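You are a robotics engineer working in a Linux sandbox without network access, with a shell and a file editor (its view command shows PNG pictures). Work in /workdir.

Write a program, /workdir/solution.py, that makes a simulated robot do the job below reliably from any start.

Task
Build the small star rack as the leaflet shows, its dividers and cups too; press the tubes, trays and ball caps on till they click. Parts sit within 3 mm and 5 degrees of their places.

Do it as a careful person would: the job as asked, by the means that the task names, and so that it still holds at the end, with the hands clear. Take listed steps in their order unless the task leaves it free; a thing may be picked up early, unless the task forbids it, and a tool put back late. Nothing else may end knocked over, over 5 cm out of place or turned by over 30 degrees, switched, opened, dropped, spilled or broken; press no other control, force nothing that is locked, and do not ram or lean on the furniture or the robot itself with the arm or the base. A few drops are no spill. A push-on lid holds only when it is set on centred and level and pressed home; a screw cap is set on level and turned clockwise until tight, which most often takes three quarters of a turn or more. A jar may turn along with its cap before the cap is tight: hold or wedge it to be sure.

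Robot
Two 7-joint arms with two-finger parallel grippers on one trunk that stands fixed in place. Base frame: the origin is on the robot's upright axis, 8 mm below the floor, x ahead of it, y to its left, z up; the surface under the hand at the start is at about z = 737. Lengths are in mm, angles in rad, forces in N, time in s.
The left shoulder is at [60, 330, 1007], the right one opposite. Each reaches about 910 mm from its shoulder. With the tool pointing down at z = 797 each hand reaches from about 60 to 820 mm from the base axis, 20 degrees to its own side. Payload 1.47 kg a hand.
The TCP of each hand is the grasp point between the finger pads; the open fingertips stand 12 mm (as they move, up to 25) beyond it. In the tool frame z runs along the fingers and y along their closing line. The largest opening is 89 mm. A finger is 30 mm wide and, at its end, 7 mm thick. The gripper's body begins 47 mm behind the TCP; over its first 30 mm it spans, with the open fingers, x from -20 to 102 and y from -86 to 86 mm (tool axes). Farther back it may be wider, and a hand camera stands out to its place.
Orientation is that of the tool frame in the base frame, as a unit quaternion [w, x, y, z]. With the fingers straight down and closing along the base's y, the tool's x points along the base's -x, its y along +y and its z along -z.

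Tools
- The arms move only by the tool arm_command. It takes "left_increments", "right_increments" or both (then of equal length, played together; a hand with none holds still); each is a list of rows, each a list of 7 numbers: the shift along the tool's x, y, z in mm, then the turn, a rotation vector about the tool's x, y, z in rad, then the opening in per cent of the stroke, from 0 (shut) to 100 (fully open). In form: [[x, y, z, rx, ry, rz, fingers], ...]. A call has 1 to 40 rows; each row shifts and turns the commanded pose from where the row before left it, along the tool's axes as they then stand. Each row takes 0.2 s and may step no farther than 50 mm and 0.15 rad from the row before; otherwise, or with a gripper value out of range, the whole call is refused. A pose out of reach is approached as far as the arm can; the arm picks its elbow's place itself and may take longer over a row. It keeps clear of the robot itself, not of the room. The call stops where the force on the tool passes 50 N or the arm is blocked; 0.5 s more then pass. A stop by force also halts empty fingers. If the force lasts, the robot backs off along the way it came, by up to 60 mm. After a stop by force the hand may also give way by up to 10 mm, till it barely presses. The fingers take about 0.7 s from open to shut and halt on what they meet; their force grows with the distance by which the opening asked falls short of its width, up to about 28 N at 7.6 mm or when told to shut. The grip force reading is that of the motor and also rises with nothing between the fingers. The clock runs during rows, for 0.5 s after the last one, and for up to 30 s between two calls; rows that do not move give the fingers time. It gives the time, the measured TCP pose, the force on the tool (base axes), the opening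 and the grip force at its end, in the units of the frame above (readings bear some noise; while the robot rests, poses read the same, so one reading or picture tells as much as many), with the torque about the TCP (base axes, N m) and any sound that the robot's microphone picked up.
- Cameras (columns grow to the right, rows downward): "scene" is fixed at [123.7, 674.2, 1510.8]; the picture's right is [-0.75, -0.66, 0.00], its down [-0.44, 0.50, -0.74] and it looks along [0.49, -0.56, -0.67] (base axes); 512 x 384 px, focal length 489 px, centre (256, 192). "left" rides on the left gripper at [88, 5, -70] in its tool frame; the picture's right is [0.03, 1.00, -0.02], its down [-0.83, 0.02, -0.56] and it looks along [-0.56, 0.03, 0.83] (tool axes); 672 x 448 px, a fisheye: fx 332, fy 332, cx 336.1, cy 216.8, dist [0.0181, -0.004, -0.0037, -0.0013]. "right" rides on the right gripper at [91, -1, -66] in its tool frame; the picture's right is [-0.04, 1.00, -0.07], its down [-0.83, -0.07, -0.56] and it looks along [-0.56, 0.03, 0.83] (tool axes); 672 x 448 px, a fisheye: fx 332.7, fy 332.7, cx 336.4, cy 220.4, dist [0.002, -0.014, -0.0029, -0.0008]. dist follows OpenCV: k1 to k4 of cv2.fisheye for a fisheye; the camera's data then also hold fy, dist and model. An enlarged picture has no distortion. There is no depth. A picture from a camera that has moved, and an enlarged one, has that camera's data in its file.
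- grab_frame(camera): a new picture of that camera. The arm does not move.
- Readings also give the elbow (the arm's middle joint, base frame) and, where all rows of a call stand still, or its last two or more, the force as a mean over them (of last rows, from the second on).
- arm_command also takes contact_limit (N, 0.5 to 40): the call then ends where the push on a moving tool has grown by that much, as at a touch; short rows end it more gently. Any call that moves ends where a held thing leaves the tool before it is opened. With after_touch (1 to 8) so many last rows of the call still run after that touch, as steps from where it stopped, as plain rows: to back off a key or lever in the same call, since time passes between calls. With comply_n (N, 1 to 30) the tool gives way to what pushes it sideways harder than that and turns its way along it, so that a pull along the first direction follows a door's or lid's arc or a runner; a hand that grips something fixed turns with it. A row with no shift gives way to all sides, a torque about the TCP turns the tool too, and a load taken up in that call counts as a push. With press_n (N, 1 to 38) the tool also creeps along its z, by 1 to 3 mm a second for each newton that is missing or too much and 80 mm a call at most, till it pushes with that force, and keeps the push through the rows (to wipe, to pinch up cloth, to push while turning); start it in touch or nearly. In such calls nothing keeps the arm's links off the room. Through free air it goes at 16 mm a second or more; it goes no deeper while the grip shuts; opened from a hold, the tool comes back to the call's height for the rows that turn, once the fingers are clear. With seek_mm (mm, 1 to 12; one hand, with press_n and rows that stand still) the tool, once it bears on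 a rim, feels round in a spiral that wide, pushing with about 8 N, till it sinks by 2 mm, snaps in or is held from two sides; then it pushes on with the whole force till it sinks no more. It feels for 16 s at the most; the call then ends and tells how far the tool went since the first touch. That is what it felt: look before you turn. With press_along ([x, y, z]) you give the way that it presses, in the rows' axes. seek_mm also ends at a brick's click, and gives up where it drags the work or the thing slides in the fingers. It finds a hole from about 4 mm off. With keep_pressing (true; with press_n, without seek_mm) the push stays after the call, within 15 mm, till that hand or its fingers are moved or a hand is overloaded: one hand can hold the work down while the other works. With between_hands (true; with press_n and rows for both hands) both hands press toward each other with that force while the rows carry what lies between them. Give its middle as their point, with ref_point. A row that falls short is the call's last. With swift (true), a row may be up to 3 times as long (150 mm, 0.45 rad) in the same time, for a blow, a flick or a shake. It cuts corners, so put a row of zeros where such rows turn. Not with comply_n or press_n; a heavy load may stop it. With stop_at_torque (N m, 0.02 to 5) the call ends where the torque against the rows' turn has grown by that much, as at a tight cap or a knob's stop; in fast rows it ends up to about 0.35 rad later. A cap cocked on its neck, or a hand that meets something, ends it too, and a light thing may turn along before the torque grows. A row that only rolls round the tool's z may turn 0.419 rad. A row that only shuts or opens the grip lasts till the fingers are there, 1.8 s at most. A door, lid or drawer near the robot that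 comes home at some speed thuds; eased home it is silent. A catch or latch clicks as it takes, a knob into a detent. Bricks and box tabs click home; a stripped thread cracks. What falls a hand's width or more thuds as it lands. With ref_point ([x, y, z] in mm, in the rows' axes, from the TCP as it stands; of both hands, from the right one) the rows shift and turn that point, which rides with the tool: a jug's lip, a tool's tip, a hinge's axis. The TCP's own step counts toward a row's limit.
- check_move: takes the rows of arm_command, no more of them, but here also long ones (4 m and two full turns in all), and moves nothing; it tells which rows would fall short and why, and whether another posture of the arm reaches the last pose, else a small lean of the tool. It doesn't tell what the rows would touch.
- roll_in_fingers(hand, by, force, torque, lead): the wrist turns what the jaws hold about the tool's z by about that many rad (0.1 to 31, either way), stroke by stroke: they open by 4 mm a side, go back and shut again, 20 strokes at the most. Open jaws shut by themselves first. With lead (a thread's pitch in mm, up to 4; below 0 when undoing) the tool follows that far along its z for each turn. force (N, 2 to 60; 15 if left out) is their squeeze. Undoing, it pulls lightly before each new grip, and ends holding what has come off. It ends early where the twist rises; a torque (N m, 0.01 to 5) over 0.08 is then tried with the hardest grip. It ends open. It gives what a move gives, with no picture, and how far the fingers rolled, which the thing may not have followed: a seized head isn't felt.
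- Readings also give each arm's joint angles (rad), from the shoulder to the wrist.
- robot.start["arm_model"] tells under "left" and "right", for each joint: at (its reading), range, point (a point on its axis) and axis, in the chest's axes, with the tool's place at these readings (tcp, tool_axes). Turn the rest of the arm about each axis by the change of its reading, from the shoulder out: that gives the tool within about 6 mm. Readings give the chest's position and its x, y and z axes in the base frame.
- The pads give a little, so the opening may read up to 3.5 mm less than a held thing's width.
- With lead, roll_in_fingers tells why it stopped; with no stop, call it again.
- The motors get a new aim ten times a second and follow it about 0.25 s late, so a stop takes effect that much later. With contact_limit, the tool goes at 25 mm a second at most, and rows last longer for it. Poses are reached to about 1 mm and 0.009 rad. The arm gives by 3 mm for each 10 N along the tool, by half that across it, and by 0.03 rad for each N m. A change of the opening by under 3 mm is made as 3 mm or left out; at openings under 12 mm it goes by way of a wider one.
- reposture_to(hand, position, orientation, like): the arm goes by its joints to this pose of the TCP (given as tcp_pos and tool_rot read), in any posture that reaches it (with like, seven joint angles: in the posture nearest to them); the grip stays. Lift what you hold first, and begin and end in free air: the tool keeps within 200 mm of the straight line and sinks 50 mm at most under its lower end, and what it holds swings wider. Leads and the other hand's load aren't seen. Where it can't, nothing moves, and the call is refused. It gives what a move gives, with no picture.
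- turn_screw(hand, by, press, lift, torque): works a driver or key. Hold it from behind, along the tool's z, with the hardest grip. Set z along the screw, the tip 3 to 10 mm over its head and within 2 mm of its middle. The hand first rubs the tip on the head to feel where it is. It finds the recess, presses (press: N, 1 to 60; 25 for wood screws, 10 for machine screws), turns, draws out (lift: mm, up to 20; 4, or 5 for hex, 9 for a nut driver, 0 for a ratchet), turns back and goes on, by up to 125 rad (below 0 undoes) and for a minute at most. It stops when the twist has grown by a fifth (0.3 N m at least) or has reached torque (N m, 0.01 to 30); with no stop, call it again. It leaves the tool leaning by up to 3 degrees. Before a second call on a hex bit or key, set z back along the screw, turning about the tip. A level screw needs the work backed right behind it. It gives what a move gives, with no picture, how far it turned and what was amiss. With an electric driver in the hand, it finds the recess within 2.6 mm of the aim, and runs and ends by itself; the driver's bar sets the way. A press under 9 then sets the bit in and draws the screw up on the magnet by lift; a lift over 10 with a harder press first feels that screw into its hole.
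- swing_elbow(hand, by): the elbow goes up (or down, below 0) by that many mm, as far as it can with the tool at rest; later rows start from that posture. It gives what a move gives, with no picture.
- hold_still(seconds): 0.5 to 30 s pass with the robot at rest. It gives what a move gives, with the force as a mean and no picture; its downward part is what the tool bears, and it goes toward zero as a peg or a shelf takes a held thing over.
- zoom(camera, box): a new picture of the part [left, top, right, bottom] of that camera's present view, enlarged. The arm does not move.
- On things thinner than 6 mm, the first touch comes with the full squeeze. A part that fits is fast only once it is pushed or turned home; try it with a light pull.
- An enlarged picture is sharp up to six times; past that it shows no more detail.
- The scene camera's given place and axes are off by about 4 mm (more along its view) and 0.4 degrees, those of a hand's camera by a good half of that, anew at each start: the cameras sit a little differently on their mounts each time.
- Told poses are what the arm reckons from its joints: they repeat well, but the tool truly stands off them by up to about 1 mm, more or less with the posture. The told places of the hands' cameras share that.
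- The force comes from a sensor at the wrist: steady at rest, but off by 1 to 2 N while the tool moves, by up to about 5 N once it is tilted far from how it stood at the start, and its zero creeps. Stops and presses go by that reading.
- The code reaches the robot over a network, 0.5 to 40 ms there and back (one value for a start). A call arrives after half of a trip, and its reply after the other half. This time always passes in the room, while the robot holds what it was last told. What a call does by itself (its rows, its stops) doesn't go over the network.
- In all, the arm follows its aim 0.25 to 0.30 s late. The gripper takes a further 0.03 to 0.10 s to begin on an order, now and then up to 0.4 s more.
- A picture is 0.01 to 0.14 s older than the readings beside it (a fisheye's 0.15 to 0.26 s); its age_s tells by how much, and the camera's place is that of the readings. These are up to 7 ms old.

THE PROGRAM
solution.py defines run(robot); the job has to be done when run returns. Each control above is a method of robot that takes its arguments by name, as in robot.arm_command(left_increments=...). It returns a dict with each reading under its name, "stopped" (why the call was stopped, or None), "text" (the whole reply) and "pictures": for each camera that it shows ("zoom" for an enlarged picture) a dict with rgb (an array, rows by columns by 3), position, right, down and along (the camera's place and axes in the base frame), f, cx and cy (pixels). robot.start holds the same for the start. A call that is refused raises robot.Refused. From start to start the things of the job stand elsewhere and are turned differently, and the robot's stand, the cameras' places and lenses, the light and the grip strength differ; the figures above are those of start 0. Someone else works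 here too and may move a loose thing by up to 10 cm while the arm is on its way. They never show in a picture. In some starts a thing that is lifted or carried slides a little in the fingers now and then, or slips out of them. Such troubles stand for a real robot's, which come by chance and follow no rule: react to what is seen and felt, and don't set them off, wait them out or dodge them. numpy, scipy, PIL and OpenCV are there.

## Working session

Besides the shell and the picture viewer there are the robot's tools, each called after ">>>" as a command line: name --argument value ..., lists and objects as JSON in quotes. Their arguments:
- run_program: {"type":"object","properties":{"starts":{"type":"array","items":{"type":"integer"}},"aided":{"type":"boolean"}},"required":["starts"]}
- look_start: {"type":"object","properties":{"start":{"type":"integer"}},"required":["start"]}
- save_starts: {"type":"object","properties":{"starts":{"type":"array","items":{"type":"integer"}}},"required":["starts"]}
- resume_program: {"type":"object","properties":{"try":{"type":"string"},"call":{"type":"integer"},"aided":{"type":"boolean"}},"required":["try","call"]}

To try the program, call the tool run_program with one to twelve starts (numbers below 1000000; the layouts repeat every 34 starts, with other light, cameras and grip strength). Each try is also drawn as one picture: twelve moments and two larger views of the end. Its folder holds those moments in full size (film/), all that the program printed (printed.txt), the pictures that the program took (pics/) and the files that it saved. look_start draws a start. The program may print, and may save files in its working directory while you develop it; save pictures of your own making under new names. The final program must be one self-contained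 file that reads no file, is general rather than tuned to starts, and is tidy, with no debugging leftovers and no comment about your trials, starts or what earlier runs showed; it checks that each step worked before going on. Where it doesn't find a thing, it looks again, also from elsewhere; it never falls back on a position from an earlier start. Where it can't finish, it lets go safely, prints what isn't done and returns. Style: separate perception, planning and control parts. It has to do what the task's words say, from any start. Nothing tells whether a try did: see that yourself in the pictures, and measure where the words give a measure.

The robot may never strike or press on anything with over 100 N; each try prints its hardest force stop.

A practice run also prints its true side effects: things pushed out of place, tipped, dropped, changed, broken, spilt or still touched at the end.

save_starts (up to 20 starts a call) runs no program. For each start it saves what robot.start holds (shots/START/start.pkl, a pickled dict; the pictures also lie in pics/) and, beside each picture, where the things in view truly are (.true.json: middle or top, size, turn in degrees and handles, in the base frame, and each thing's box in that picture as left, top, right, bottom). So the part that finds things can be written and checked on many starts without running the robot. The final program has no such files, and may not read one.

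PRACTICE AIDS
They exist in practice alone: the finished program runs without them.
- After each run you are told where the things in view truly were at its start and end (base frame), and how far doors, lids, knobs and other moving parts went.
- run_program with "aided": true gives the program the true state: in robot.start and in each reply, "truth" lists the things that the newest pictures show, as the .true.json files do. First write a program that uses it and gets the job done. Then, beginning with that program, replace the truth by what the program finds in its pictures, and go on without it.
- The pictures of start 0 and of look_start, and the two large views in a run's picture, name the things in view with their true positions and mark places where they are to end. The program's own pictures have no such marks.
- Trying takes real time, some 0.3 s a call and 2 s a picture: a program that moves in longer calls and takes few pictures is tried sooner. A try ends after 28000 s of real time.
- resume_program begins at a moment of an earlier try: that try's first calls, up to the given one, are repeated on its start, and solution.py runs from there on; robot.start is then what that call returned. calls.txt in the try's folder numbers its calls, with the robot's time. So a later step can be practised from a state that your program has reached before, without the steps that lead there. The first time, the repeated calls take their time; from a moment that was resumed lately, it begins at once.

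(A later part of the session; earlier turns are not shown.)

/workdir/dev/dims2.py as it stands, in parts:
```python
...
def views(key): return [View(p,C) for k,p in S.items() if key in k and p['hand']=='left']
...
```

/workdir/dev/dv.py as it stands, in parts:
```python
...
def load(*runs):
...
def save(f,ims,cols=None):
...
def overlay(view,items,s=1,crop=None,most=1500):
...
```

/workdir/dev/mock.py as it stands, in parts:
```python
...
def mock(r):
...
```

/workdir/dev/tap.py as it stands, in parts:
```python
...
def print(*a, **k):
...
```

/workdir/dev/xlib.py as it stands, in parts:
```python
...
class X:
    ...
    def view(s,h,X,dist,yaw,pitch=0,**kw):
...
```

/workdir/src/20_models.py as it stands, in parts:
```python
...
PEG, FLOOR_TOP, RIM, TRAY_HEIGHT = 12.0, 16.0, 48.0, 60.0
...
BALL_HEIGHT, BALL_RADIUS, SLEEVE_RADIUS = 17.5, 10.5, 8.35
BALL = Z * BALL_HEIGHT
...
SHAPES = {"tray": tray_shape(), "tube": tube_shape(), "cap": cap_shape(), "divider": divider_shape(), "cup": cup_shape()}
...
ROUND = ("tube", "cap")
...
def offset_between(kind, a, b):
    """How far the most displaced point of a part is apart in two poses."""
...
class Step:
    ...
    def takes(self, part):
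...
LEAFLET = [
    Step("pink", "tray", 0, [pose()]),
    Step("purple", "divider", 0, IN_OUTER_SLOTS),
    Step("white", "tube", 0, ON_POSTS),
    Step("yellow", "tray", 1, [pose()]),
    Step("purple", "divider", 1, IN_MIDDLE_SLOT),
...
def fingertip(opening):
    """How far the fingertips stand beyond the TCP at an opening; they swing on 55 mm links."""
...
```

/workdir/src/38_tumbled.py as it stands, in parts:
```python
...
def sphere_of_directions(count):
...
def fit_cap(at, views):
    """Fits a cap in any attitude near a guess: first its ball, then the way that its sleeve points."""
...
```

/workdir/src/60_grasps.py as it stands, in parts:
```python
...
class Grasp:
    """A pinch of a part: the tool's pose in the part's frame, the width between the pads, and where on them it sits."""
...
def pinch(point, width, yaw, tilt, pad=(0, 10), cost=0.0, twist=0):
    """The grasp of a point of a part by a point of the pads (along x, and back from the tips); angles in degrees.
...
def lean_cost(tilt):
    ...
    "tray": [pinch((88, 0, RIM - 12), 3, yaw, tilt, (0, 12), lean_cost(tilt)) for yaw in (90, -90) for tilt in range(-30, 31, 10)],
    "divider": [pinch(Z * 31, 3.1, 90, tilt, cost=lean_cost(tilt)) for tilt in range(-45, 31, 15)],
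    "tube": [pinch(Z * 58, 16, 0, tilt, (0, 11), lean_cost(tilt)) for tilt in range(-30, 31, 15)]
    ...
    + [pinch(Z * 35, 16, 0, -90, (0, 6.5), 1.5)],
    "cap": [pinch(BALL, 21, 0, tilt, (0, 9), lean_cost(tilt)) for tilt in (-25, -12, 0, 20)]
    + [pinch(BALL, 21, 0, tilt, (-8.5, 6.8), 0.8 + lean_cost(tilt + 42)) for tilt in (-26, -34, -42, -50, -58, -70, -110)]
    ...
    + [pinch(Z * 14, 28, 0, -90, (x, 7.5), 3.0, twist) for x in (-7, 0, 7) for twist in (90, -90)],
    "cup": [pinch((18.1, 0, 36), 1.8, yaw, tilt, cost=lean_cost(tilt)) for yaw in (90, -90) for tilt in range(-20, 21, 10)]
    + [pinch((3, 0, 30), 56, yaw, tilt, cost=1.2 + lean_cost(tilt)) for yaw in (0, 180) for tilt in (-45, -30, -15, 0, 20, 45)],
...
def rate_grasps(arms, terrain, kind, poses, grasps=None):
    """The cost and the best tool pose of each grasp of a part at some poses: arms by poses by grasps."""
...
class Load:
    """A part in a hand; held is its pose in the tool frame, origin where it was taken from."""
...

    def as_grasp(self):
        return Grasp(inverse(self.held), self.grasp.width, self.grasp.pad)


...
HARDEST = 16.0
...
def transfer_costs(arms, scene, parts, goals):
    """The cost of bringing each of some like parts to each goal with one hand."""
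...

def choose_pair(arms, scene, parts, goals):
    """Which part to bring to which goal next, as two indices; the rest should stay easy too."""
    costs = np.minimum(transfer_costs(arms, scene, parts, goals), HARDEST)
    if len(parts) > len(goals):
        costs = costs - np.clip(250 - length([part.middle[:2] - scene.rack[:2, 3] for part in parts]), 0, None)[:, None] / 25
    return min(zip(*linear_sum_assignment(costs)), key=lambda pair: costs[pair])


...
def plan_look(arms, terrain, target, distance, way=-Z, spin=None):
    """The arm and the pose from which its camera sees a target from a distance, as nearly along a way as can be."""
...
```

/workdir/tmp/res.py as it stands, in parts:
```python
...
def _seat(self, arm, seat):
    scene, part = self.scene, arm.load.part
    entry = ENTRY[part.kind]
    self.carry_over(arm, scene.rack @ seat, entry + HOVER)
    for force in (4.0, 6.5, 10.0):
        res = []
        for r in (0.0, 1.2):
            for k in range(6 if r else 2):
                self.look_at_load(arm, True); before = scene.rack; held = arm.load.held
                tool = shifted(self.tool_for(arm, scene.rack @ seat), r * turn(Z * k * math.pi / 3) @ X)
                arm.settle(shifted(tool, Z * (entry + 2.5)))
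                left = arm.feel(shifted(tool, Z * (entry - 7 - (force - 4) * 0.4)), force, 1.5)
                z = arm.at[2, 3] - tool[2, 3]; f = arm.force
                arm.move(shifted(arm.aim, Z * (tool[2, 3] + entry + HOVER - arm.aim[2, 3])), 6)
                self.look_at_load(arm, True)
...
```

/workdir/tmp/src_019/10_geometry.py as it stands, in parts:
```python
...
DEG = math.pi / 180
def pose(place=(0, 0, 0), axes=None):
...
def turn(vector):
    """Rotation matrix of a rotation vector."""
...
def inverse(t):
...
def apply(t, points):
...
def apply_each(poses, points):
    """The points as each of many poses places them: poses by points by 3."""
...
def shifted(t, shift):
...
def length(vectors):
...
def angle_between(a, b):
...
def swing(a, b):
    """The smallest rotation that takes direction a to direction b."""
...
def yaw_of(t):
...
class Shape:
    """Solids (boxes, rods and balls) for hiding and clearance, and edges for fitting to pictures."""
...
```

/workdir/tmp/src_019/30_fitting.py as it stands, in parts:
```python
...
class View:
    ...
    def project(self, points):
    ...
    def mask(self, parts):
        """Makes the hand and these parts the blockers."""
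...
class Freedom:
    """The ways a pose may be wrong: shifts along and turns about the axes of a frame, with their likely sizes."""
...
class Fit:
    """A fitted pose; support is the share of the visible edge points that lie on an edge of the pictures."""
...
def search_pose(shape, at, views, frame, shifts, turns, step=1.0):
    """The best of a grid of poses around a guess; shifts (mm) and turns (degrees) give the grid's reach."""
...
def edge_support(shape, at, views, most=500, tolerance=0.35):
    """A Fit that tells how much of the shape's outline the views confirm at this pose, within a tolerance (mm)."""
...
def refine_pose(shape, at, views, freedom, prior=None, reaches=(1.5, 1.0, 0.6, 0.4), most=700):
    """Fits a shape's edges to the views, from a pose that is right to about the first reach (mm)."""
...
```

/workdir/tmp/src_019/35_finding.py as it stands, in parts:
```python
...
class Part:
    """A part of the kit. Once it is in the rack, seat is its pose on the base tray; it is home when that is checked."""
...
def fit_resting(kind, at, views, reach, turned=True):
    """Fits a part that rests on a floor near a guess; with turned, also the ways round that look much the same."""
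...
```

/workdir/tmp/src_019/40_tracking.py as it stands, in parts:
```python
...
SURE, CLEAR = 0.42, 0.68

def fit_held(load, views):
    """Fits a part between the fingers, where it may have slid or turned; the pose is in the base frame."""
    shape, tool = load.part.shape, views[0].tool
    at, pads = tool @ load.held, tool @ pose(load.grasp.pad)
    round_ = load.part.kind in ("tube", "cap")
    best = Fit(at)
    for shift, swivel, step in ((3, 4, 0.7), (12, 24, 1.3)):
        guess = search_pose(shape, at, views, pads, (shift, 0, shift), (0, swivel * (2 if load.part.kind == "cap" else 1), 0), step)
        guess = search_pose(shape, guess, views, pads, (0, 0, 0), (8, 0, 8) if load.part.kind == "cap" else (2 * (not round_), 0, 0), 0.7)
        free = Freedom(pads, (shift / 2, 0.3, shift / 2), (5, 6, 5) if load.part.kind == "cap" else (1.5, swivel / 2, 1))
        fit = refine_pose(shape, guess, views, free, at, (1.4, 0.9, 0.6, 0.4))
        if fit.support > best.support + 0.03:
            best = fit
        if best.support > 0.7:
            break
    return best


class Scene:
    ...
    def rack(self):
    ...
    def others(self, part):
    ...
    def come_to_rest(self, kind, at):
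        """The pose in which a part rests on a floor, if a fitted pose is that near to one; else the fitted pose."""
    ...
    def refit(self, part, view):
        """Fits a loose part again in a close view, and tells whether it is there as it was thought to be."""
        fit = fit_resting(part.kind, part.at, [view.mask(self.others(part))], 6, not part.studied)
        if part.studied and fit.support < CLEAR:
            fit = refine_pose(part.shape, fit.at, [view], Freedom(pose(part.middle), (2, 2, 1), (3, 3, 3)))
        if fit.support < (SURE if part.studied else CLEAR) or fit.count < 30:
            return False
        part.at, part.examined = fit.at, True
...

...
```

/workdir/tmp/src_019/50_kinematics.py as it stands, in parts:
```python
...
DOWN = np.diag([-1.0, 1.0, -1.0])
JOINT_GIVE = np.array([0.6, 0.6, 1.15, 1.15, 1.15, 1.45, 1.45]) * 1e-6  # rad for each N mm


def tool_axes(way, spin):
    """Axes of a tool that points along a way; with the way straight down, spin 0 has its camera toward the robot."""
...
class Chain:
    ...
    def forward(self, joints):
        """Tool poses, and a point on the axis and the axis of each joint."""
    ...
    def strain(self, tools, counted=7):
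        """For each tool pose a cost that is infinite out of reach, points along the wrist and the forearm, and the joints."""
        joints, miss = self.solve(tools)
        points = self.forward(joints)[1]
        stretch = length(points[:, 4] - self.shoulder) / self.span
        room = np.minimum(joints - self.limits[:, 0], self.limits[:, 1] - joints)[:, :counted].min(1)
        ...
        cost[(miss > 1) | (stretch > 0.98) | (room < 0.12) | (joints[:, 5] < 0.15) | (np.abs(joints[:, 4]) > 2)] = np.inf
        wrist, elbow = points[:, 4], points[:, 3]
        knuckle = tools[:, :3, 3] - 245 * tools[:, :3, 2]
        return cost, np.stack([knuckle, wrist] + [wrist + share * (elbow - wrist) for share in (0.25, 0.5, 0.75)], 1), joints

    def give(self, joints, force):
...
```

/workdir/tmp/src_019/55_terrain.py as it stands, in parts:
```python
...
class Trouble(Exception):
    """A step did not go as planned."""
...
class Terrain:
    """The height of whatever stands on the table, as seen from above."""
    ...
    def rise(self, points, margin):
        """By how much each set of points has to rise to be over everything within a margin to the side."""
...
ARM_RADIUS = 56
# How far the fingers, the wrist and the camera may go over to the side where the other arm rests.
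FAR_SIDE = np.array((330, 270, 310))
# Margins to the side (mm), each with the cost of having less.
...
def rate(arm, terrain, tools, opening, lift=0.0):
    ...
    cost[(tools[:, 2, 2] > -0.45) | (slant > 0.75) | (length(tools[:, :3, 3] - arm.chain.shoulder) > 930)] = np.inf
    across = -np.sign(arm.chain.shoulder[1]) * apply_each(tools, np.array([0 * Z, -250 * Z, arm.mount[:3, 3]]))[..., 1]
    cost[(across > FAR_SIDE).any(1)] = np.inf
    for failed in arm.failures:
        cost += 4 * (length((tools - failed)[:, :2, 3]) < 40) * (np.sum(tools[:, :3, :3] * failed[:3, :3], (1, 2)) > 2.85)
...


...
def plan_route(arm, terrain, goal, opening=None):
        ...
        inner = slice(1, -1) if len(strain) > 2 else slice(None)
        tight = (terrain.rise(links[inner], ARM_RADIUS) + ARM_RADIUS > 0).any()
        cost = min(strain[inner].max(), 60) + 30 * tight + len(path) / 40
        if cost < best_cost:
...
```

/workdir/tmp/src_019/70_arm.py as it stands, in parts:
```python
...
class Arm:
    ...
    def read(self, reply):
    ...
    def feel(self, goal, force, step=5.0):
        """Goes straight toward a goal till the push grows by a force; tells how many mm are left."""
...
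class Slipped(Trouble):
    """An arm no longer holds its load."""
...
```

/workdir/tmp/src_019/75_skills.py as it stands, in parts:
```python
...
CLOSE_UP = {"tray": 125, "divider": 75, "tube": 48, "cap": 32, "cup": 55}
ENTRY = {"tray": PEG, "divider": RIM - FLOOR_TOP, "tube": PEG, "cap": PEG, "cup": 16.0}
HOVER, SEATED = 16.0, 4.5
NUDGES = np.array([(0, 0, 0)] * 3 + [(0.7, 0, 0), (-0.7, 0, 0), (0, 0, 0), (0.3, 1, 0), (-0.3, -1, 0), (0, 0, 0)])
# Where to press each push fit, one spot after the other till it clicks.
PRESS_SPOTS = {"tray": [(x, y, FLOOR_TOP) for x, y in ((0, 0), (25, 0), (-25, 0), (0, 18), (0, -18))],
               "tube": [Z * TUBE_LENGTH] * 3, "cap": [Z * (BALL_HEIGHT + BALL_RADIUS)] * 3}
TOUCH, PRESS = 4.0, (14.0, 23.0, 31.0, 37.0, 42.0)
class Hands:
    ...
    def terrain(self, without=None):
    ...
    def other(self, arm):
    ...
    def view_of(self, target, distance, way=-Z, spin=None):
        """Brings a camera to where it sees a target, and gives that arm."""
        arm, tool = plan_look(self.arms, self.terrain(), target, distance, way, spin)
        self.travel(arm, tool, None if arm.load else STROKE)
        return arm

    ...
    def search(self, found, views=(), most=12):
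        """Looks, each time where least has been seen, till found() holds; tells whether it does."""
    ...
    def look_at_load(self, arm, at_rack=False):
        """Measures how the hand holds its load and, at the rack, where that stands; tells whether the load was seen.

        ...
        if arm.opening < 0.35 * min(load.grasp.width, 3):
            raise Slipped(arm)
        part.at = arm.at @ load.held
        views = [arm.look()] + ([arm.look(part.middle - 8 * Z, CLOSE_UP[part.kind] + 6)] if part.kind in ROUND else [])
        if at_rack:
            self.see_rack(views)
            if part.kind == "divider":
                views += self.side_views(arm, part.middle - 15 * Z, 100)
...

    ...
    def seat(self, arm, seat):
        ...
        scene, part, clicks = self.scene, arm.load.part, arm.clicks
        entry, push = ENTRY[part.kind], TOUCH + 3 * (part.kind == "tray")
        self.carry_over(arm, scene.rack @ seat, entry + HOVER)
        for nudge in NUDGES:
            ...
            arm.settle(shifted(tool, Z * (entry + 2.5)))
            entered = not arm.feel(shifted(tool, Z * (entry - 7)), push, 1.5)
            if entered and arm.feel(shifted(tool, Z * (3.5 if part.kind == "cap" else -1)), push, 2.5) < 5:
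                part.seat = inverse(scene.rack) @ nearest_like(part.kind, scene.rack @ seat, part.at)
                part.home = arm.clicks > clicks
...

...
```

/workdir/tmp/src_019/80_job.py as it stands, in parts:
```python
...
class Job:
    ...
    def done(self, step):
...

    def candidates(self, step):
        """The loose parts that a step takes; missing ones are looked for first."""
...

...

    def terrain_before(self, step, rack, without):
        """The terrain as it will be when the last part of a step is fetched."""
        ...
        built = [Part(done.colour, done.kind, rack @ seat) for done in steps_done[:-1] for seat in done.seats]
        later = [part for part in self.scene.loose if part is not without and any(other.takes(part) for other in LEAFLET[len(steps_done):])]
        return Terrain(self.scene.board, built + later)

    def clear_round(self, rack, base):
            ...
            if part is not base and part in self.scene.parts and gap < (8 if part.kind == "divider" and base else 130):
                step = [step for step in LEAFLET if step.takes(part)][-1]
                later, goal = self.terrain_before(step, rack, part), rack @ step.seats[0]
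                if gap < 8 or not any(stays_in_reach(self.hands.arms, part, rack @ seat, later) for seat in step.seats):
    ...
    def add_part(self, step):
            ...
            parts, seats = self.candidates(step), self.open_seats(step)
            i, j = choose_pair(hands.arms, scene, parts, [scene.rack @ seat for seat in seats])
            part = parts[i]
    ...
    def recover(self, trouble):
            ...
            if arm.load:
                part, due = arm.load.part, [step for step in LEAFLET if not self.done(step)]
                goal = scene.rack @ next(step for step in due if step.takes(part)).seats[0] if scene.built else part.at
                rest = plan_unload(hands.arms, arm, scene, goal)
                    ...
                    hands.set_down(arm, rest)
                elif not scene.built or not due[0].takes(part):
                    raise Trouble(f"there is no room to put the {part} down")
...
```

```bash
cd /workdir; export OMP_NUM_THREADS=1; python - <<'E'
import sys; sys.path.insert(0,'dev'); from ed import *
put(38,'fit_cap','''def fit_cap(at, views, axes, reaches, doubt):
    """Fits a cap in any attitude: first its ball, within some reaches along some axes, then the way its sleeve points.

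    The sleeve may be hidden behind the ball, so it keeps the way of the guess unless the edges outweigh a doubt."""
    shape, ball, frame = SHAPES["cap"], Shape().ball(0 * Z, BALL_RADIUS), pose(apply(at, BALL), axes)
    for shifts in reaches:
        frame = search_pose(ball, frame, views, frame, shifts, (0, 0, 0), 0.9)
    sizes = np.max(reaches, 0) / 2 + 0.3
    frame = refine_pose(ball, frame, views, Freedom(frame, sizes, (0, 0, 0))).at

    def merit(fit):
        return (fit.support - 0.5) * fit.count - doubt * min(angle_between(fit.at[:3, 2], at[:3, 2]) / 0.3, 1)

    fits = [edge_support(shape, pose(frame[:3, 3], swing(Z, up)) @ pose(-BALL), views[-1:], tolerance=1.0)
            for up in (at[:3, 2], *sphere_of_directions(400))]
    free = Freedom(frame, np.minimum(sizes, 1.5), (6, 6, 6))
    return max((refine_pose(shape, fit.at, views, free) for fit in fits[:1] + sorted(fits, key=merit)[-5:]), key=merit)
''')
put(40,'fit_held','''def fit_held(load, views):
    """Fits a part between the fingers, where it may have slid or turned; the pose is in the base frame."""
    shape, tool = load.part.shape, views[0].tool
    at, pads = tool @ load.held, tool @ pose(load.grasp.pad)
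    if load.part.kind == "cap":
        return fit_cap(at, views, tool[:3, :3], [(14, 3 * (load.grasp.width > 2 * BALL_RADIUS), 14), (3, 0, 3)], 4.0)
    best = Fit(at)
    for shift, swivel, step in ((3, 4, 0.7), (12, 24, 1.3)):
        guess = search_pose(shape, at, views, pads, (shift, 0, shift), (0, swivel, 0), step)
        guess = search_pose(shape, guess, views, pads, (0, 0, 0), (2 * (load.part.kind != "tube"), 0, 0), 0.7)
        fit = refine_pose(shape, guess, views, Freedom(pads, (shift / 2, 0.3, shift / 2), (1.5, swivel / 2, 1)), at, (1.4, 0.9, 0.6, 0.4))
        if fit.support > best.support + 0.03:
            best = fit
        if best.support > 0.7:
            break
    return best
''')
sub(40,'''        fit = fit_resting(part.kind, part.at, [view.mask(self.others(part))], 6, not part.studied)
        if part.studied and fit.support < CLEAR:
            fit = refine_pose(part.shape, fit.at, [view], Freedom(pose(part.middle), (2, 2, 1), (3, 3, 3)))
        if fit.support < (SURE if part.studied else CLEAR) or fit.count < 30:
''','''        views = [view.mask(self.others(part))]
        if part.kind == "cap":
            fit = fit_cap(part.at, views, swing(Z, part.middle - view.eye), [(20, 20, 0), (2, 2, 16)], 1.0)
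            fit.at = self.come_to_rest(part.kind, fit.at)
        else:
            fit = fit_resting(part.kind, part.at, views, 6, not part.studied)
        if part.studied and fit.support < CLEAR:
            fit = refine_pose(part.shape, fit.at, views, Freedom(pose(part.middle), (2, 2, 1), (3, 3, 3)))
        if fit.support < (SURE + 0.1 if part.studied else CLEAR) or fit.count < 30:
''')
E
cat > dev/t_cap.py <<'E'
exec(open('/workdir/dev/dv.py').read())
import re
for r in sys.argv[1:]:
    ks=[int(m[1]) for l in open('/workdir/runs/%03d_start%s/log.txt'%(int(r.split(':')[0]),r.split(':')[1])) for m in [re.search(r'held cap f(\d+)',l)] if m][:12 if r[:2]=='24' else 99]
    out=[]
    for f in fits(r,ks=ks):
        vs=f['views']; L=Load(Part('white','cap',f['prior']),Grasp(None,f['width'],f['pad']),inverse(vs[0].tool)@f['prior'],None); t=time.time(); g=fit_held(L,vs)
        out.append('%d:s%.2f d%.1f a%.0f/%.0f'%(f['k'],g.support,length(apply(g.at,BALL)-apply(f['at'],BALL)),angle_between(g.at[:3,2],f['at'][:3,2])/DEG,angle_between(g.at[:3,2],f['prior'][:3,2])/DEG))
    print(r,' '.join(out),'%.1fs'%(time.time()-t))
E
python dev/t_cap.py 19:10 19:7 19:8 19:3
```

```text
19:10 129:s0.92 d0.2 a0/4 131:s0.86 d0.1 a0/0 133:s0.79 d2.5 a4/4 135:s0.84 d2.3 a4/0 139:s0.76 d0.8 a27/25 140:s0.79 d0.1 a45/38 145:s0.57 d10.2 a78/57 147:s0.79 d0.2 a46/46 149:s0.75 d0.2 a47/47 151:s0.79 d0.3 a3/3 153:s0.80 d0.2 a3/2 155:s0.76 d0.3 a47/48 157:s0.82 d0.2 a3/3 159:s0.72 d0.6 a42/42 161:s0.77 d0.1 a3/3 163:s0.79 d0.2 a3/2 164:s0.53 d11.2 a125/125 169:s0.61 d1.6 a71/66 171:s0.69 d0.3 a49/48 181:s0.62 d7.2 a64/64 182:s0.63 d16.6 a21/21 185:s0.60 d8.0 a138/139 187:s0.87 d0.0 a0/0 191:s0.82 d0.2 a0/2 192:s0.90 d0.1 a0/2 195:s0.53 d12.6 a97/97 197:s0.91 d0.2 a0/2 199:s0.93 d0.1 a0/0 201:s0.86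 d0.1 a1/1 205:s0.85 d6.3 a8/9 206:s0.54 d21.4 a12/13 209:s0.56 d15.6 a111/112 211:s0.77 d1.7 a6/6 0.7s
19:7 104:s0.64 d2.8 a7/5 106:s0.92 d0.2 a0/1 110:s0.82 d0.0 a3/0 112:s0.59 d14.3 a164/163 114:s0.40 d23.2 a101/100 116:s0.52 d7.6 a149/158 117:s0.21 d20.8 a11/5 124:s0.89 d0.0 a0/1 130:s0.86 d0.0 a0/1 132:s0.62 d9.3 a91/89 0.7s
19:8 103:s0.74 d0.0 a0/0 105:s0.83 d0.0 a0/0 107:s0.84 d0.3 a0/0 111:s0.44 d16.1 a109/110 113:s0.56 d17.1 a75/76 115:s0.47 d12.4 a126/126 117:s0.54 d13.0 a92/92 121:s0.86 d0.1 a0/2 123:s0.93 d0.2 a0/0 127:s0.53 d13.3 a155/155 128:s0.86 d0.0 a0/0 131:s0.55 d6.8 a63/62 133:s0.93 d0.0 a0/1 0.7s
19:3 96:s0.56 d11.8 a102/103 98:s0.54 d9.2 a110/110 102:s0.81 d0.2 a0/0 103:s0.73 d0.7 a5/5 106:s0.91 d0.1 a0/1 108:s0.55 d9.9 a148/148 112:s0.91 d0.1 a0/1 113:s0.59 d17.4 a112/114 116:s0.88 d0.0 a0/1 118:s0.66 d3.2 a13/13 0.7s
```

```bash
cd /workdir; export OMP_NUM_THREADS=1; python - <<'E'
import sys; sys.path.insert(0,'dev'); from ed import *
put(40,'fit_held','''def fit_held(load, views):
    """Fits a part between the fingers, where it may have slid or turned; the pose is in the base frame."""
    shape, tool = load.part.shape, views[0].tool
    at, pads = tool @ load.held, tool @ pose(load.grasp.pad)
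    best = Fit(at)
    for shift, swivel, step in ((3, 4, 0.7), (12, 24, 1.3)):
        if load.part.kind == "cap":
            fit = fit_cap(at, views, tool[:3, :3], [(shift, 2 * (load.grasp.width > 2 * BALL_RADIUS), shift)], 4.0)
        else:
            guess = search_pose(shape, at, views, pads, (shift, 0, shift), (0, swivel, 0), step)
            guess = search_pose(shape, guess, views, pads, (0, 0, 0), (2 * (load.part.kind != "tube"), 0, 0), 0.7)
            free = Freedom(pads, (shift / 2, 0.3, shift / 2), (1.5, swivel / 2, 1))
            fit = refine_pose(shape, guess, views, free, at, (1.4, 0.9, 0.6, 0.4))
        if fit.support > best.support + 0.03:
            best = fit
        if best.support > 0.7:
            break
    return best
''')
E
python dev/t_cap.py 19:8 19:3 | cut -c1-400; cat > tmp/v.py <<'E'
exec(open('/workdir/dev/dv.py').read())
ims=[]
for r,k in (('19:10',147),('19:10',171),('19:8',111)):
    f=list(fits(r,ks=[k]))[0]
    vs=f['views']; L=Load(Part('white','cap',f['prior']),Grasp(None,f['width'],f['pad']),inverse(vs[0].tool)@f['prior'],None); g=fit_held(L,vs)
    c=(vs[-1].project(apply(g.at,BALL*.7))*2).astype(int)
    for at in (f['at'],g.at): ims.append(overlay(vs[-1],[(SHAPES['cap'],at)],2)[max(c[1]-190,0):c[1]+190,c[0]-130:c[0]+130])
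save('a.png',ims)
E
python tmp/v.py
```

```text
19:8 103:s0.75 d0.0 a0/0 105:s0.83 d0.2 a0/0 107:s0.83 d0.1 a0/0 111:s0.90 d0.1 a0/2 113:s0.82 d0.2 a0/2 115:s0.85 d0.1 a1/0 117:s0.83 d0.0 a0/0 121:s0.86 d0.1 a0/2 123:s0.93 d0.3 a0/0 127:s0.84 d0.1 a0/0 128:s0.87 d0.0 a0/0 131:s0.97 d0.1 a0/1 133:s0.93 d0.0 a0/1 0.7s
19:3 96:s0.89 d0.3 a0/1 98:s0.86 d0.1 a0/0 102:s0.81 d0.1 a0/0 103:s0.74 d0.7 a5/5 106:s0.90 d0.0 a0/1 108:s0.94 d0.0 a0/0 112:s0.91 d0.1 a0/1 113:s0.84 d0.1 a0/2 116:s0.88 d0.0 a0/1 118:s0.93 d0.0 a0/0 0.7s
```

View /workdir/tmp/a.png

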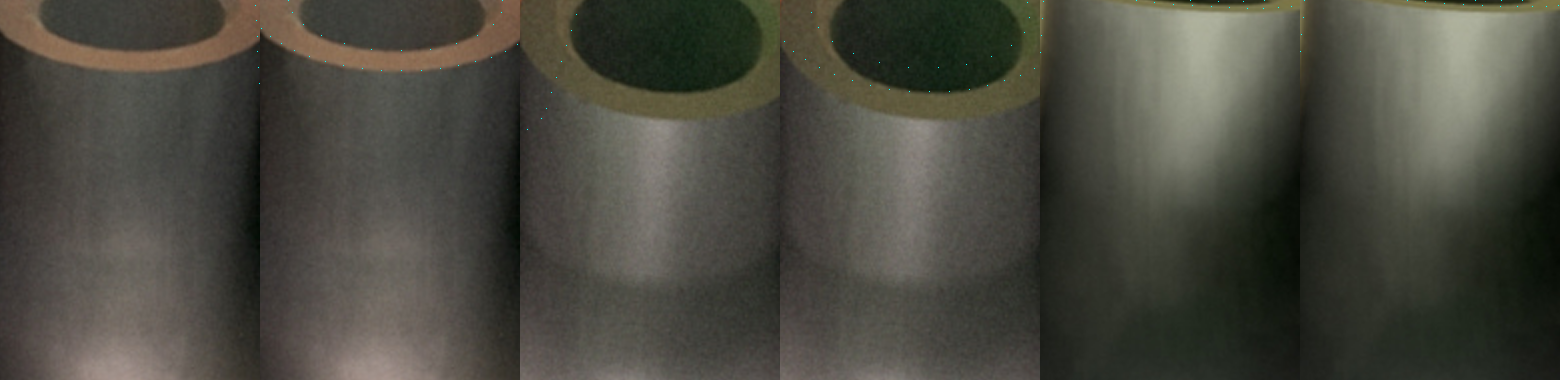

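```bash
cd /workdir; python - <<'E'
import pickle
D=pickle.load(open('runs/019_start7/fits.pkl','rb'))
print([(f['k'],f['views'][0]['opening']) for f in D['fits'] if f['tag']=='held' and f['kind']=='cap'])
import glob,collections
S=collections.defaultdict(list)
for p in glob.glob('runs/019_start*/fits.pkl'):
    for f in pickle.load(open(p,'rb'))['fits']:
        if f['tag']=='held': S[f['kind'],round(f['width'])].append(f['views'][0]['opening'])
for k,v in S.items(): print(k,len(v),sorted(v)[:5],max(v))
E
cat dev/mock.py | head -70 | cut -c1-220; cat mock
```

```text
[(104, 19.9), (106, 19.9), (110, 19.9), (112, 9.5), (114, 9.5), (116, 9.5), (117, 9.5), (124, 19.9), (130, 19.9), (132, 19.9)]
('tray', 3) 48 [2.6, 2.6, 2.6, 2.6, 2.6] 2.9
('divider', 3) 64 [2.6, 2.6, 2.6, 2.6, 2.6] 3.2
('tube', 16) 201 [15.5, 15.5, 15.6, 15.6, 15.7] 16.1
('cap', 30) 10 [29.0, 29.0, 29.0, 29.0, 29.0] 29.6
('cap', 21) 103 [9.5, 9.5, 9.5, 9.5, 19.9] 20.7
('cup', 2) 21 [2.7, 2.7, 2.7, 2.7, 2.8] 2.9
"""offline logic/planner test: true poses instead of perception, IK instead of the robot. usage: mock.py [-d droprate] [-s seed] [-v] RUN:START..."""
exec(open('/workdir/dev/dv.py').read())
import traceback,builtins
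A=sys.argv[1:]; opt=lambda k,d: (A.pop(A.index(k)+1),A.remove(k))[0] if k in A else d
RATE=float(opt('-d',0)); SEED=int(opt('-s',0)); V='-v' in A; A=[a for a in A if a!='-v']; W={}
def out(s): W['out'].append(s); V and builtins.print(s)
def print(s): out('<%s>'%s.replace('Trying again: ','').replace('the ',''))
SPARE_TRIES=int(os.environ.get('SPARE',SPARE_TRIES))
class Rob:
    class Refused(Exception): pass
def _init(s,robot,side):
    m=W['S']['arms'][side=='right']; s.robot,s.side,s.chain,s.load,s.busy,s.clicks,s.failures=robot,side,Chain(W['S']['model'],side),None,False,0,[]
    s.mount,s.told_mount,s.asked,s.opening,s.stopped,s.force=m[0],m[1],STROKE,STROKE,None,np.zeros(3); s.at=s.aim=s.rest; s.joints=s.chain.solve(s.at[None])[0][0]
def _command(s,poses,**o):
    g=np.array([gap_between(a,b) for a,b in zip([s.aim]+poses,poses)]); assert g[:,0].max()<50 and g[:,1].max()<.15,g.max(0); assert 0<=s.asked<=STROKE
    W['t']+=.2*len(poses)+.5; s.at=s.aim=poses[-1]; s.joints=s.chain.solve(s.at[None])[0][0]; s.stopped=None
    if s.asked or not s.load: s.opening=s.asked
    if s.load and len(poses)>8 and not o and W['r'].random()<RATE: s.opening=0; s.at=s.aim=poses[W['r'].integers(len(poses))]; s.joints=s.chain.solve(s.at[None])[0][0]; p=s.load.part; e=Slipped(s); drop(p,e.where); raise
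    return True
def drop(p,where):
    sc=W['job'].scene; r=W['r']; t=Terrain(sc.board,sc.parts); rests=[x for x,_ in RESTS[p.kind]]+([pose(Z*45.5,turn(X*math.pi))] if p.kind=='cup' else [])
    for k in range(3000):
        xy=where[:2]+r.normal(0,25+k/10,2); fl=[h for h,c in sc.floors(xy,p.kind!='tray') if c]
        if not fl: continue
        at=level_pose(*xy,max(fl),r.random()*7)@rests[r.integers(len(rests)>1,len(rests))]
        if t.rise(apply(at,HULLS[p.kind]),1)<.6 and on_bare_table(apply(inverse(sc.board),at[:3,3])): W['lost'].append(Part(p.colour,p.kind,at)); out('DROP%s'%apply(inverse(sc.rack if sc.built else sc.board),W['lost'][-1
def _feel(s,goal,force,step=5.):
    if force==2.5: goal=shifted(goal,Z*4)
    s.command(s.line_to(goal,step),contact_limit=force); s.stopped='touch' if step==2. else None; return 1.*(step==2.)
def _bear(s,*a): s.clicks+=1
class FV:
    def __init__(s,a): s.tool=a.at; s.eye=(a.at@a.mount)[:3,3]; s.hand=Shape()
    def mask(s,p): return s
def _can(s,poses): return s.chain.solve(np.array(poses))[1].max()<3
Arm.__init__,Arm.command,Arm.feel,Arm.bear_down,Arm.look,Arm.can_follow=_init,_command,_feel,_bear,lambda s,*a:FV(s),_can
def _find(s,*a): s.parts+=W['lost']; W['lost']=[]
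def _refit(s,p,v): p.examined=True; return True
Scene.find,Scene.refit,Scene.forget_moved,Scene.fit_rack,Scene.fit_seated,Scene.sightings,Scene.least_seen=_find,_refit,lambda *a:0,lambda *a:True,lambda s,p,v:Fit(p.at,1),lambda *a:[],lambda s,v,h:np.r_[h[:2],s.board[2,
register=lambda *a:True; fit_held=lambda load,views:Fit(views[0].tool@load.held,1)
_grip=Hands.grip
def _g(s,pick,part,origin):
    f=pick.grasp.fits; pick.grasp.fits=lambda o:True; _grip(s,pick,part,origin); pick.grasp.fits=f; pick.arm.opening=pick.grasp.width
    if pick.cost>9 or pick.grasp not in GRASPS[part.kind] or V: out('%s%s%.0f%s'%(part.kind[:3],pick.arm.side[0].upper(),pick.cost,'' if pick.grasp in GRASPS[part.kind] else 'w%d'%pick.grasp.width))
Hands.grip=_g
def _survey(s):
    s.scene.board=W['S']['board']; s.scene.parts+=[Part(*p[:3]) for p in W['S']['parts']]
    for p in s.scene.parts: p.at=s.scene.come_to_rest(p.kind,p.at)
Hands.survey=_survey
_relay=Job.relay; Job.relay=lambda s,p,*a:(out('R'+p.kind[:3]),_relay(s,p,*a))[1]
_ho=Hands.hand_over; Hands.hand_over=lambda s,*a:(out('H'),_ho(s,*a))[1]
def mock(r):
    W.update(S=list(pickle.load(open(rundir(r)+'/fits.pkl','rb'))['states'].values())[0],out=[],t=0,lost=[],r=np.random.default_rng([SEED,int(r.split(':')[1])])); t0=time.time()
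    j0=Job.__init__; Job.__init__=lambda s,rb:(j0(s,rb),W.update(job=s))[0]
    try: run(Rob())
    except Exception: out(' | '.join(l.strip() for l in traceback.format_exc().splitlines()[-5:]))
    Job.__init__=j0; o=W['out']; o=[x for k,x in enumerate(o) if x not in o[max(k-2,0):k] or x[0]!='<']
    builtins.print(r,'%.0fs'%(time.time()-t0),' '.join(o).replace('<The rack is built.>','OK')[:int(os.environ.get('L',420))],flush=True)
if __name__=='__main__':
    for r in A: mock(r)
#!/bin/bash
# mock [opts] : all saved layouts on two cores
cd /workdir; export OMP_NUM_THREADS=1 OPENBLAS_NUM_THREADS=1
python dev/mock.py "$@" 16:0 16:1 17:3 17:5 17:7 17:11 17:13 & python dev/mock.py "$@" 16:2 16:4 17:6 17:8 17:10 17:12 17:14 17:15; wait
```

```bash
cd /workdir; export OMP_NUM_THREADS=1; python - <<'E'
import sys; sys.path.insert(0,'dev'); from ed import *
sub(38,"sorted(fits, key=merit)[-5:]","sorted(fits, key=merit)[-8:]")
sub(50,"        points = self.forward(joints)[1]\n","        _, points, axes = self.forward(joints)\n")
sub(50,'''        wrist, elbow = points[:, 4], points[:, 3]
        knuckle = tools[:, :3, 3] - 245 * tools[:, :3, 2]
        return cost, np.stack([knuckle, wrist] + [wrist + share * (elbow - wrist) for share in (0.25, 0.5, 0.75)], 1), joints
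''','''        wrist, elbow, left = points[:, 4], points[:, 3], axes[:, 5]
        links = [tools[:, :3, 3] - 245 * tools[:, :3, 2]]
        for share in (0, 0.25, 0.5, 0.75):
            sway = np.sign(self.shoulder[1]) * np.interp(share, (0, 1), SWAY)
            links += [wrist + share * (elbow - wrist) + aside * left for aside in (min(sway, 0), max(sway, 0) + BULGE)]
        return cost, np.stack(links, 1), joints
''')
sub(50,"  # rad for each N mm\n","""  # rad for each N mm
# The forearm bulges to its left, and the robot may let the wrist and the elbow sway outward by this much.
BULGE, SWAY = 35.0, (24.0, 110.0)
""")
sub(55,'''# How far the fingers, the wrist and the camera may go over to the side where the other arm rests.
FAR_SIDE = np.array((330, 270, 310))''','''# How far the fingers, the wrist and the camera may go over to the other arm's side; near the trunk it is less.
FAR_SIDE, NEAR_TRUNK = np.array((330, 270, 330)), 470''')
sub(55,'''    across = -np.sign(arm.chain.shoulder[1]) * apply_each(tools, np.array([0 * Z, -250 * Z, arm.mount[:3, 3]]))[..., 1]
    cost[(across > FAR_SIDE).any(1)] = np.inf
''','''    ahead, aside, _ = apply_each(tools, np.array([0 * Z, -250 * Z, arm.mount[:3, 3]])).T
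    spare = (FAR_SIDE[:, None] - np.maximum(NEAR_TRUNK - ahead, 0) + np.sign(arm.chain.shoulder[1]) * aside).min(0)
    cost += np.where(spare < 0, np.inf, (np.maximum(110 - spare, 0) / 70) ** 2)
''')
sub(55,'''        tight = (terrain.rise(links[inner], ARM_RADIUS) + ARM_RADIUS > 0).any()
        cost = min(strain[inner].max(), 60) + 30 * tight + len(path) / 40''','''        tight = sum((terrain.rise(links[inner], radius) + radius > 0).any() for radius in (ARM_RADIUS, ARM_RADIUS - 16))
        cost = min(strain[inner].max(), 60) + 30 * tight + len(path) / 40''')
sub(60,'''    "divider": [pinch(Z * 31, 3.1, 90, tilt, cost=lean_cost(tilt)) for tilt in range(-45, 31, 15)],''',
'''    "divider": [pinch(Z * 30, 3.1, 90, tilt, (0, depth), cost + lean_cost(tilt))
                for tilt in range(-45, 31, 15) for depth, cost in ((15, 0), (9, 0.6))],''')
sub(60,'''[pinch(BALL, 21, 0, tilt, (0, 9), lean_cost(tilt)) for tilt in (-25, -12, 0, 20)]''',
'''[pinch(BALL, 21, 0, tilt, (0, depth), lean_cost(tilt)) for tilt, depth in ((-25, 11.5), (-12, 13), (0, 15), (20, 12))]
    + [pinch(BALL, 21, 0, tilt, (0, 9), 0.8 + lean_cost(tilt)) for tilt in (-36, -25, -12, 0, 20, 34)]''')
sub(60,"pinch((18.1, 0, 36), 1.8, yaw, tilt, cost=lean_cost(tilt))","pinch((18.1, 0, 34), 1.8, yaw, tilt, (0, 13), lean_cost(tilt))")
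sub(60,'''    def as_grasp(self):''','''    def lodge(self, opening):
        """Takes a cap that has slid back off the pads to stand at the fingertips, as it will come out there."""
        self.held = pose(Z * (fingertip(opening) + 2), DOWN)

    def as_grasp(self):''')
sub(75,'''ENTRY = {"tray": PEG, "divider": RIM - FLOOR_TOP, "tube": PEG, "cap": PEG, "cup": 16.0}
HOVER, SEATED = 16.0, 4.5
NUDGES = np.array([(0, 0, 0)] * 3 + [(0.7, 0, 0), (-0.7, 0, 0), (0, 0, 0), (0.3, 1, 0), (-0.3, -1, 0), (0, 0, 0)])
''','''ENTRY = {"tray": PEG, "divider": RIM - FLOOR_TOP, "tube": PEG, "cap": PEG, "cup": 16.0}
HOVER, SEATED = 16.0, 4.5
# The force (N) under which the chamfers guide each kind in, and where to aim, try after try, if they don't.
GUIDING = {"tray": 7.0, "divider": 4.0, "tube": 10.0, "cap": 10.0, "cup": 4.0}
NUDGES = [0 * X] * 2 + [1.3 * turn(Z * side * DEG) @ X for side in (60, 240, 120, 300, 0, 180)] + [0 * X]
''')
sub(75,'''            raise Slipped(arm)
        part.at = arm.at @ load.held
        views =''','''            raise Slipped(arm)
        if part.kind == "cap" and arm.opening < 2 * SLEEVE_RADIUS - 3:
            load.lodge(arm.opening)
            return False
        part.at = arm.at @ load.held
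        views =''')
sub(75,"        entry, push = ENTRY[part.kind], TOUCH + 3 * (part.kind == \"tray\")\n","        entry = ENTRY[part.kind]\n")
sub(75,'''            entered = not arm.feel(shifted(tool, Z * (entry - 7)), push, 1.5)
            if entered and arm.feel(shifted(tool, Z * (3.5 if part.kind == "cap" else -1)), push, 2.5) < 5:
''','''            arm.feel(shifted(tool, Z * (2.5 if part.kind == "cap" else -1)), GUIDING[part.kind], 1.5)
            if arm.at[2, 3] - tool[2, 3] < SEATED + 0.5:
                if part.kind in ROUND and not (self.look_at_load(arm) and offset_between(part.kind, scene.rack @ seat, part.at) < 12):
                    raise Trouble(f"the {part} has moved in the hand")
''')
E
grep -n "def feel" -A4 src/70_arm.py | head -3; ./mock
```

```text
106:    def feel(self, goal, force, step=5.0):
107-        """Goes straight toward a goal till the push grows by a force; tells how many mm are left."""
108-        self.command(self.line_to(goal, step) + [goal], contact_limit=force)
16:0 35s OK
16:2 43s Rcap OK
16:1 58s Rcap Rcap capL6w21 Rcap OK
16:4 70s Rcap Rcap Rcap Rcap capR9w29 Rcap capL4w29 Rcap capR11w29 OK
17:3 57s Rcap Rcap Rcap OK
17:6 42s Rcap OK
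17:8 52s Rcap Rcap OK
17:5 59s Rcap capL11 Rdiv Rdiv divL7w3 Rcap capL4w29 Rcap OK
17:7 42s Rcap OK
17:10 48s Rcap capR6w29 Rcap capR7w29 OK
17:12 33s OK
17:11 68s Rcap capR5w29 Rcap Rcap capR5w29 Rcap capR6w28 OK
17:14 55s Rcap capR8w29 Rcap capR5w28 Rcap OK
17:13 51s Rcap Rcap capR6w29 OK
17:15 64s Rcap Rcap capR6w29 Rcap OK
```

```bash
cd /workdir; export OMP_NUM_THREADS=1; cat > tmp/v.py <<'E'
import sys; sys.argv=['x']; __name__='m'
exec(open('/workdir/dev/mock.py').read())
_r=Job.relay
def rel(s,p,goal,later=None):
    if p.kind=='divider':
        sc=s.scene; t=later or Terrain(sc.board,sc.others(p))
        builtins.print(len(sc.built),later is not None,'div',p.middle,yaw_of(p.at)/DEG,'rack',sc.rack[:3,3],yaw_of(sc.rack)/DEG); builtins.print(rate_grasps(s.hands.arms,t,'divider',[p.at,goal])[0].round(1)); os._exit(0)
    return _r(s,p,goal,later)
Job.relay=rel
mock('17:5')
E
python -u tmp/v.py
```

```text
3 True div [412.08 155.47 762.9 ] 156.0180398790329 rack [515.98  57.63 743.9 ] -91.95914418144665
[[[inf inf inf inf inf inf inf inf inf inf inf inf]
  [1.6 1.8 0.8 1.  0.3 0.6 0.  0.3 0.1 0.4 0.6 0.9]]

 [[inf inf inf inf inf inf inf inf inf inf inf inf]
  [1.8 2.2 0.8 1.1 0.3 0.6 0.6 1.  0.1 0.4 0.6 0.9]]]
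```

```bash
cd /workdir; export OMP_NUM_THREADS=1; python - <<'E'
import sys; sys.path.insert(0,'dev'); from ed import *
put(60,'choose_pair','''def choose_pair(arms, scene, parts, goals, laters):
    """Which part to bring to which goal next, as two indices; the rest should stay easy too, also in later terrains."""
    costs = np.minimum(transfer_costs(arms, scene, parts, goals), HARDEST)
    for later in laters:
        reach = rate_grasps(arms, later, parts[0].kind, [part.at for part in parts])[0].min((0, 2))
        costs -= 0.7 * np.minimum(reach, HARDEST)[:, None]
    return min(zip(*linear_sum_assignment(costs)), key=lambda pair: costs[pair])
''')
sub(80,'''    def candidates(self, step):''','''    def steps_for(self, part):
        """The steps still to be done that take such a part."""
        return [step for step in LEAFLET if step.takes(part) and not self.done(step)]

    def candidates(self, step):''')
sub(80,"step = [step for step in LEAFLET if step.takes(part)][-1]","step = self.steps_for(part)[0]")
sub(80,'''        later = [part for part in self.scene.loose if part is not without and any(other.takes(part) for other in LEAFLET[len(steps_done):])]''',
'''        later = [part for part in self.scene.loose if not step.takes(part) and any(other.takes(part) for other in LEAFLET[len(steps_done):])]''')
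sub(80,"def terrain_before(self, step, rack, without):","def terrain_before(self, step, rack):")
sub(80,"self.terrain_before(step, rack, part)","self.terrain_before(step, rack)")
sub(80,'''            i, j = choose_pair(hands.arms, scene, parts, [scene.rack @ seat for seat in seats])''','''            laters = [self.terrain_before(later, scene.rack) for later in self.steps_for(parts[0])[1:]]
            i, j = choose_pair(hands.arms, scene, parts, [scene.rack @ seat for seat in seats], laters)''')
sub(80,'''                part, due = arm.load.part, [step for step in LEAFLET if not self.done(step)]
                goal = scene.rack @ next(step for step in due if step.takes(part)).seats[0] if scene.built else part.at''',
'''                part, due = arm.load.part, next(step for step in LEAFLET if not self.done(step))
                goal = scene.rack @ self.steps_for(part)[0].seats[0] if scene.built else part.at''')
sub(80,"not due[0].takes(part)","not due.takes(part)")
E
python dev/mock.py 17:5 17:7 & python dev/mock.py -d 0.05 17:6; wait; ./mk
```

```text
17:6 20s DROP[-336 -115    8] <white tube is not in left hand.> Rtub tubL6w70 DROP[-340  -97    8] <white tube is not in left hand.> <no arm can get there.> <Stopped: no arm can get there.> <Steps not done: 3 (white tube), 4 (yellow tray), 5 (purple divider), 6 (blue tube), 7 (orange tray), 8 (purple divider), 9 (white cap), 10 (purple cup)>
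17:5 59s Rcap capL11 Rcap capL4w29 Rcap OK
17:7 44s Rcap OK
```

```bash
cd /workdir; export OMP_NUM_THREADS=1; python - <<'E'
import sys; sys.path.insert(0,'dev'); from ed import *
sub(75,'''        """Brings a camera to where it sees a target, and gives that arm."""
        arm, tool = plan_look(self.arms, self.terrain(), target, distance, way, spin)
''','''        """Brings a camera to where it sees a target, from farther off if there is no room, and gives that arm."""
        try:
            arm, tool = plan_look(self.arms, self.terrain(), target, distance, way, spin)
        except Trouble:
            if distance > 450:
                raise
            return self.view_of(target, distance + 50, way, spin)
''')
E
python dev/mock.py -d 0.05 17:6; ./mk; cp -r src tmp/src_025
```

```text
17:6 18s DROP[-336 -115    8] <white tube is not in left hand.> Rtub tubL6w70 DROP[-340  -97    8] <white tube is not in left hand.> <no arm can get there.> <Stopped: no arm can get there.> <Steps not done: 3 (white tube), 4 (yellow tray), 5 (purple divider), 6 (blue tube), 7 (orange tray), 8 (purple divider), 9 (white cap), 10 (purple cup)>
```

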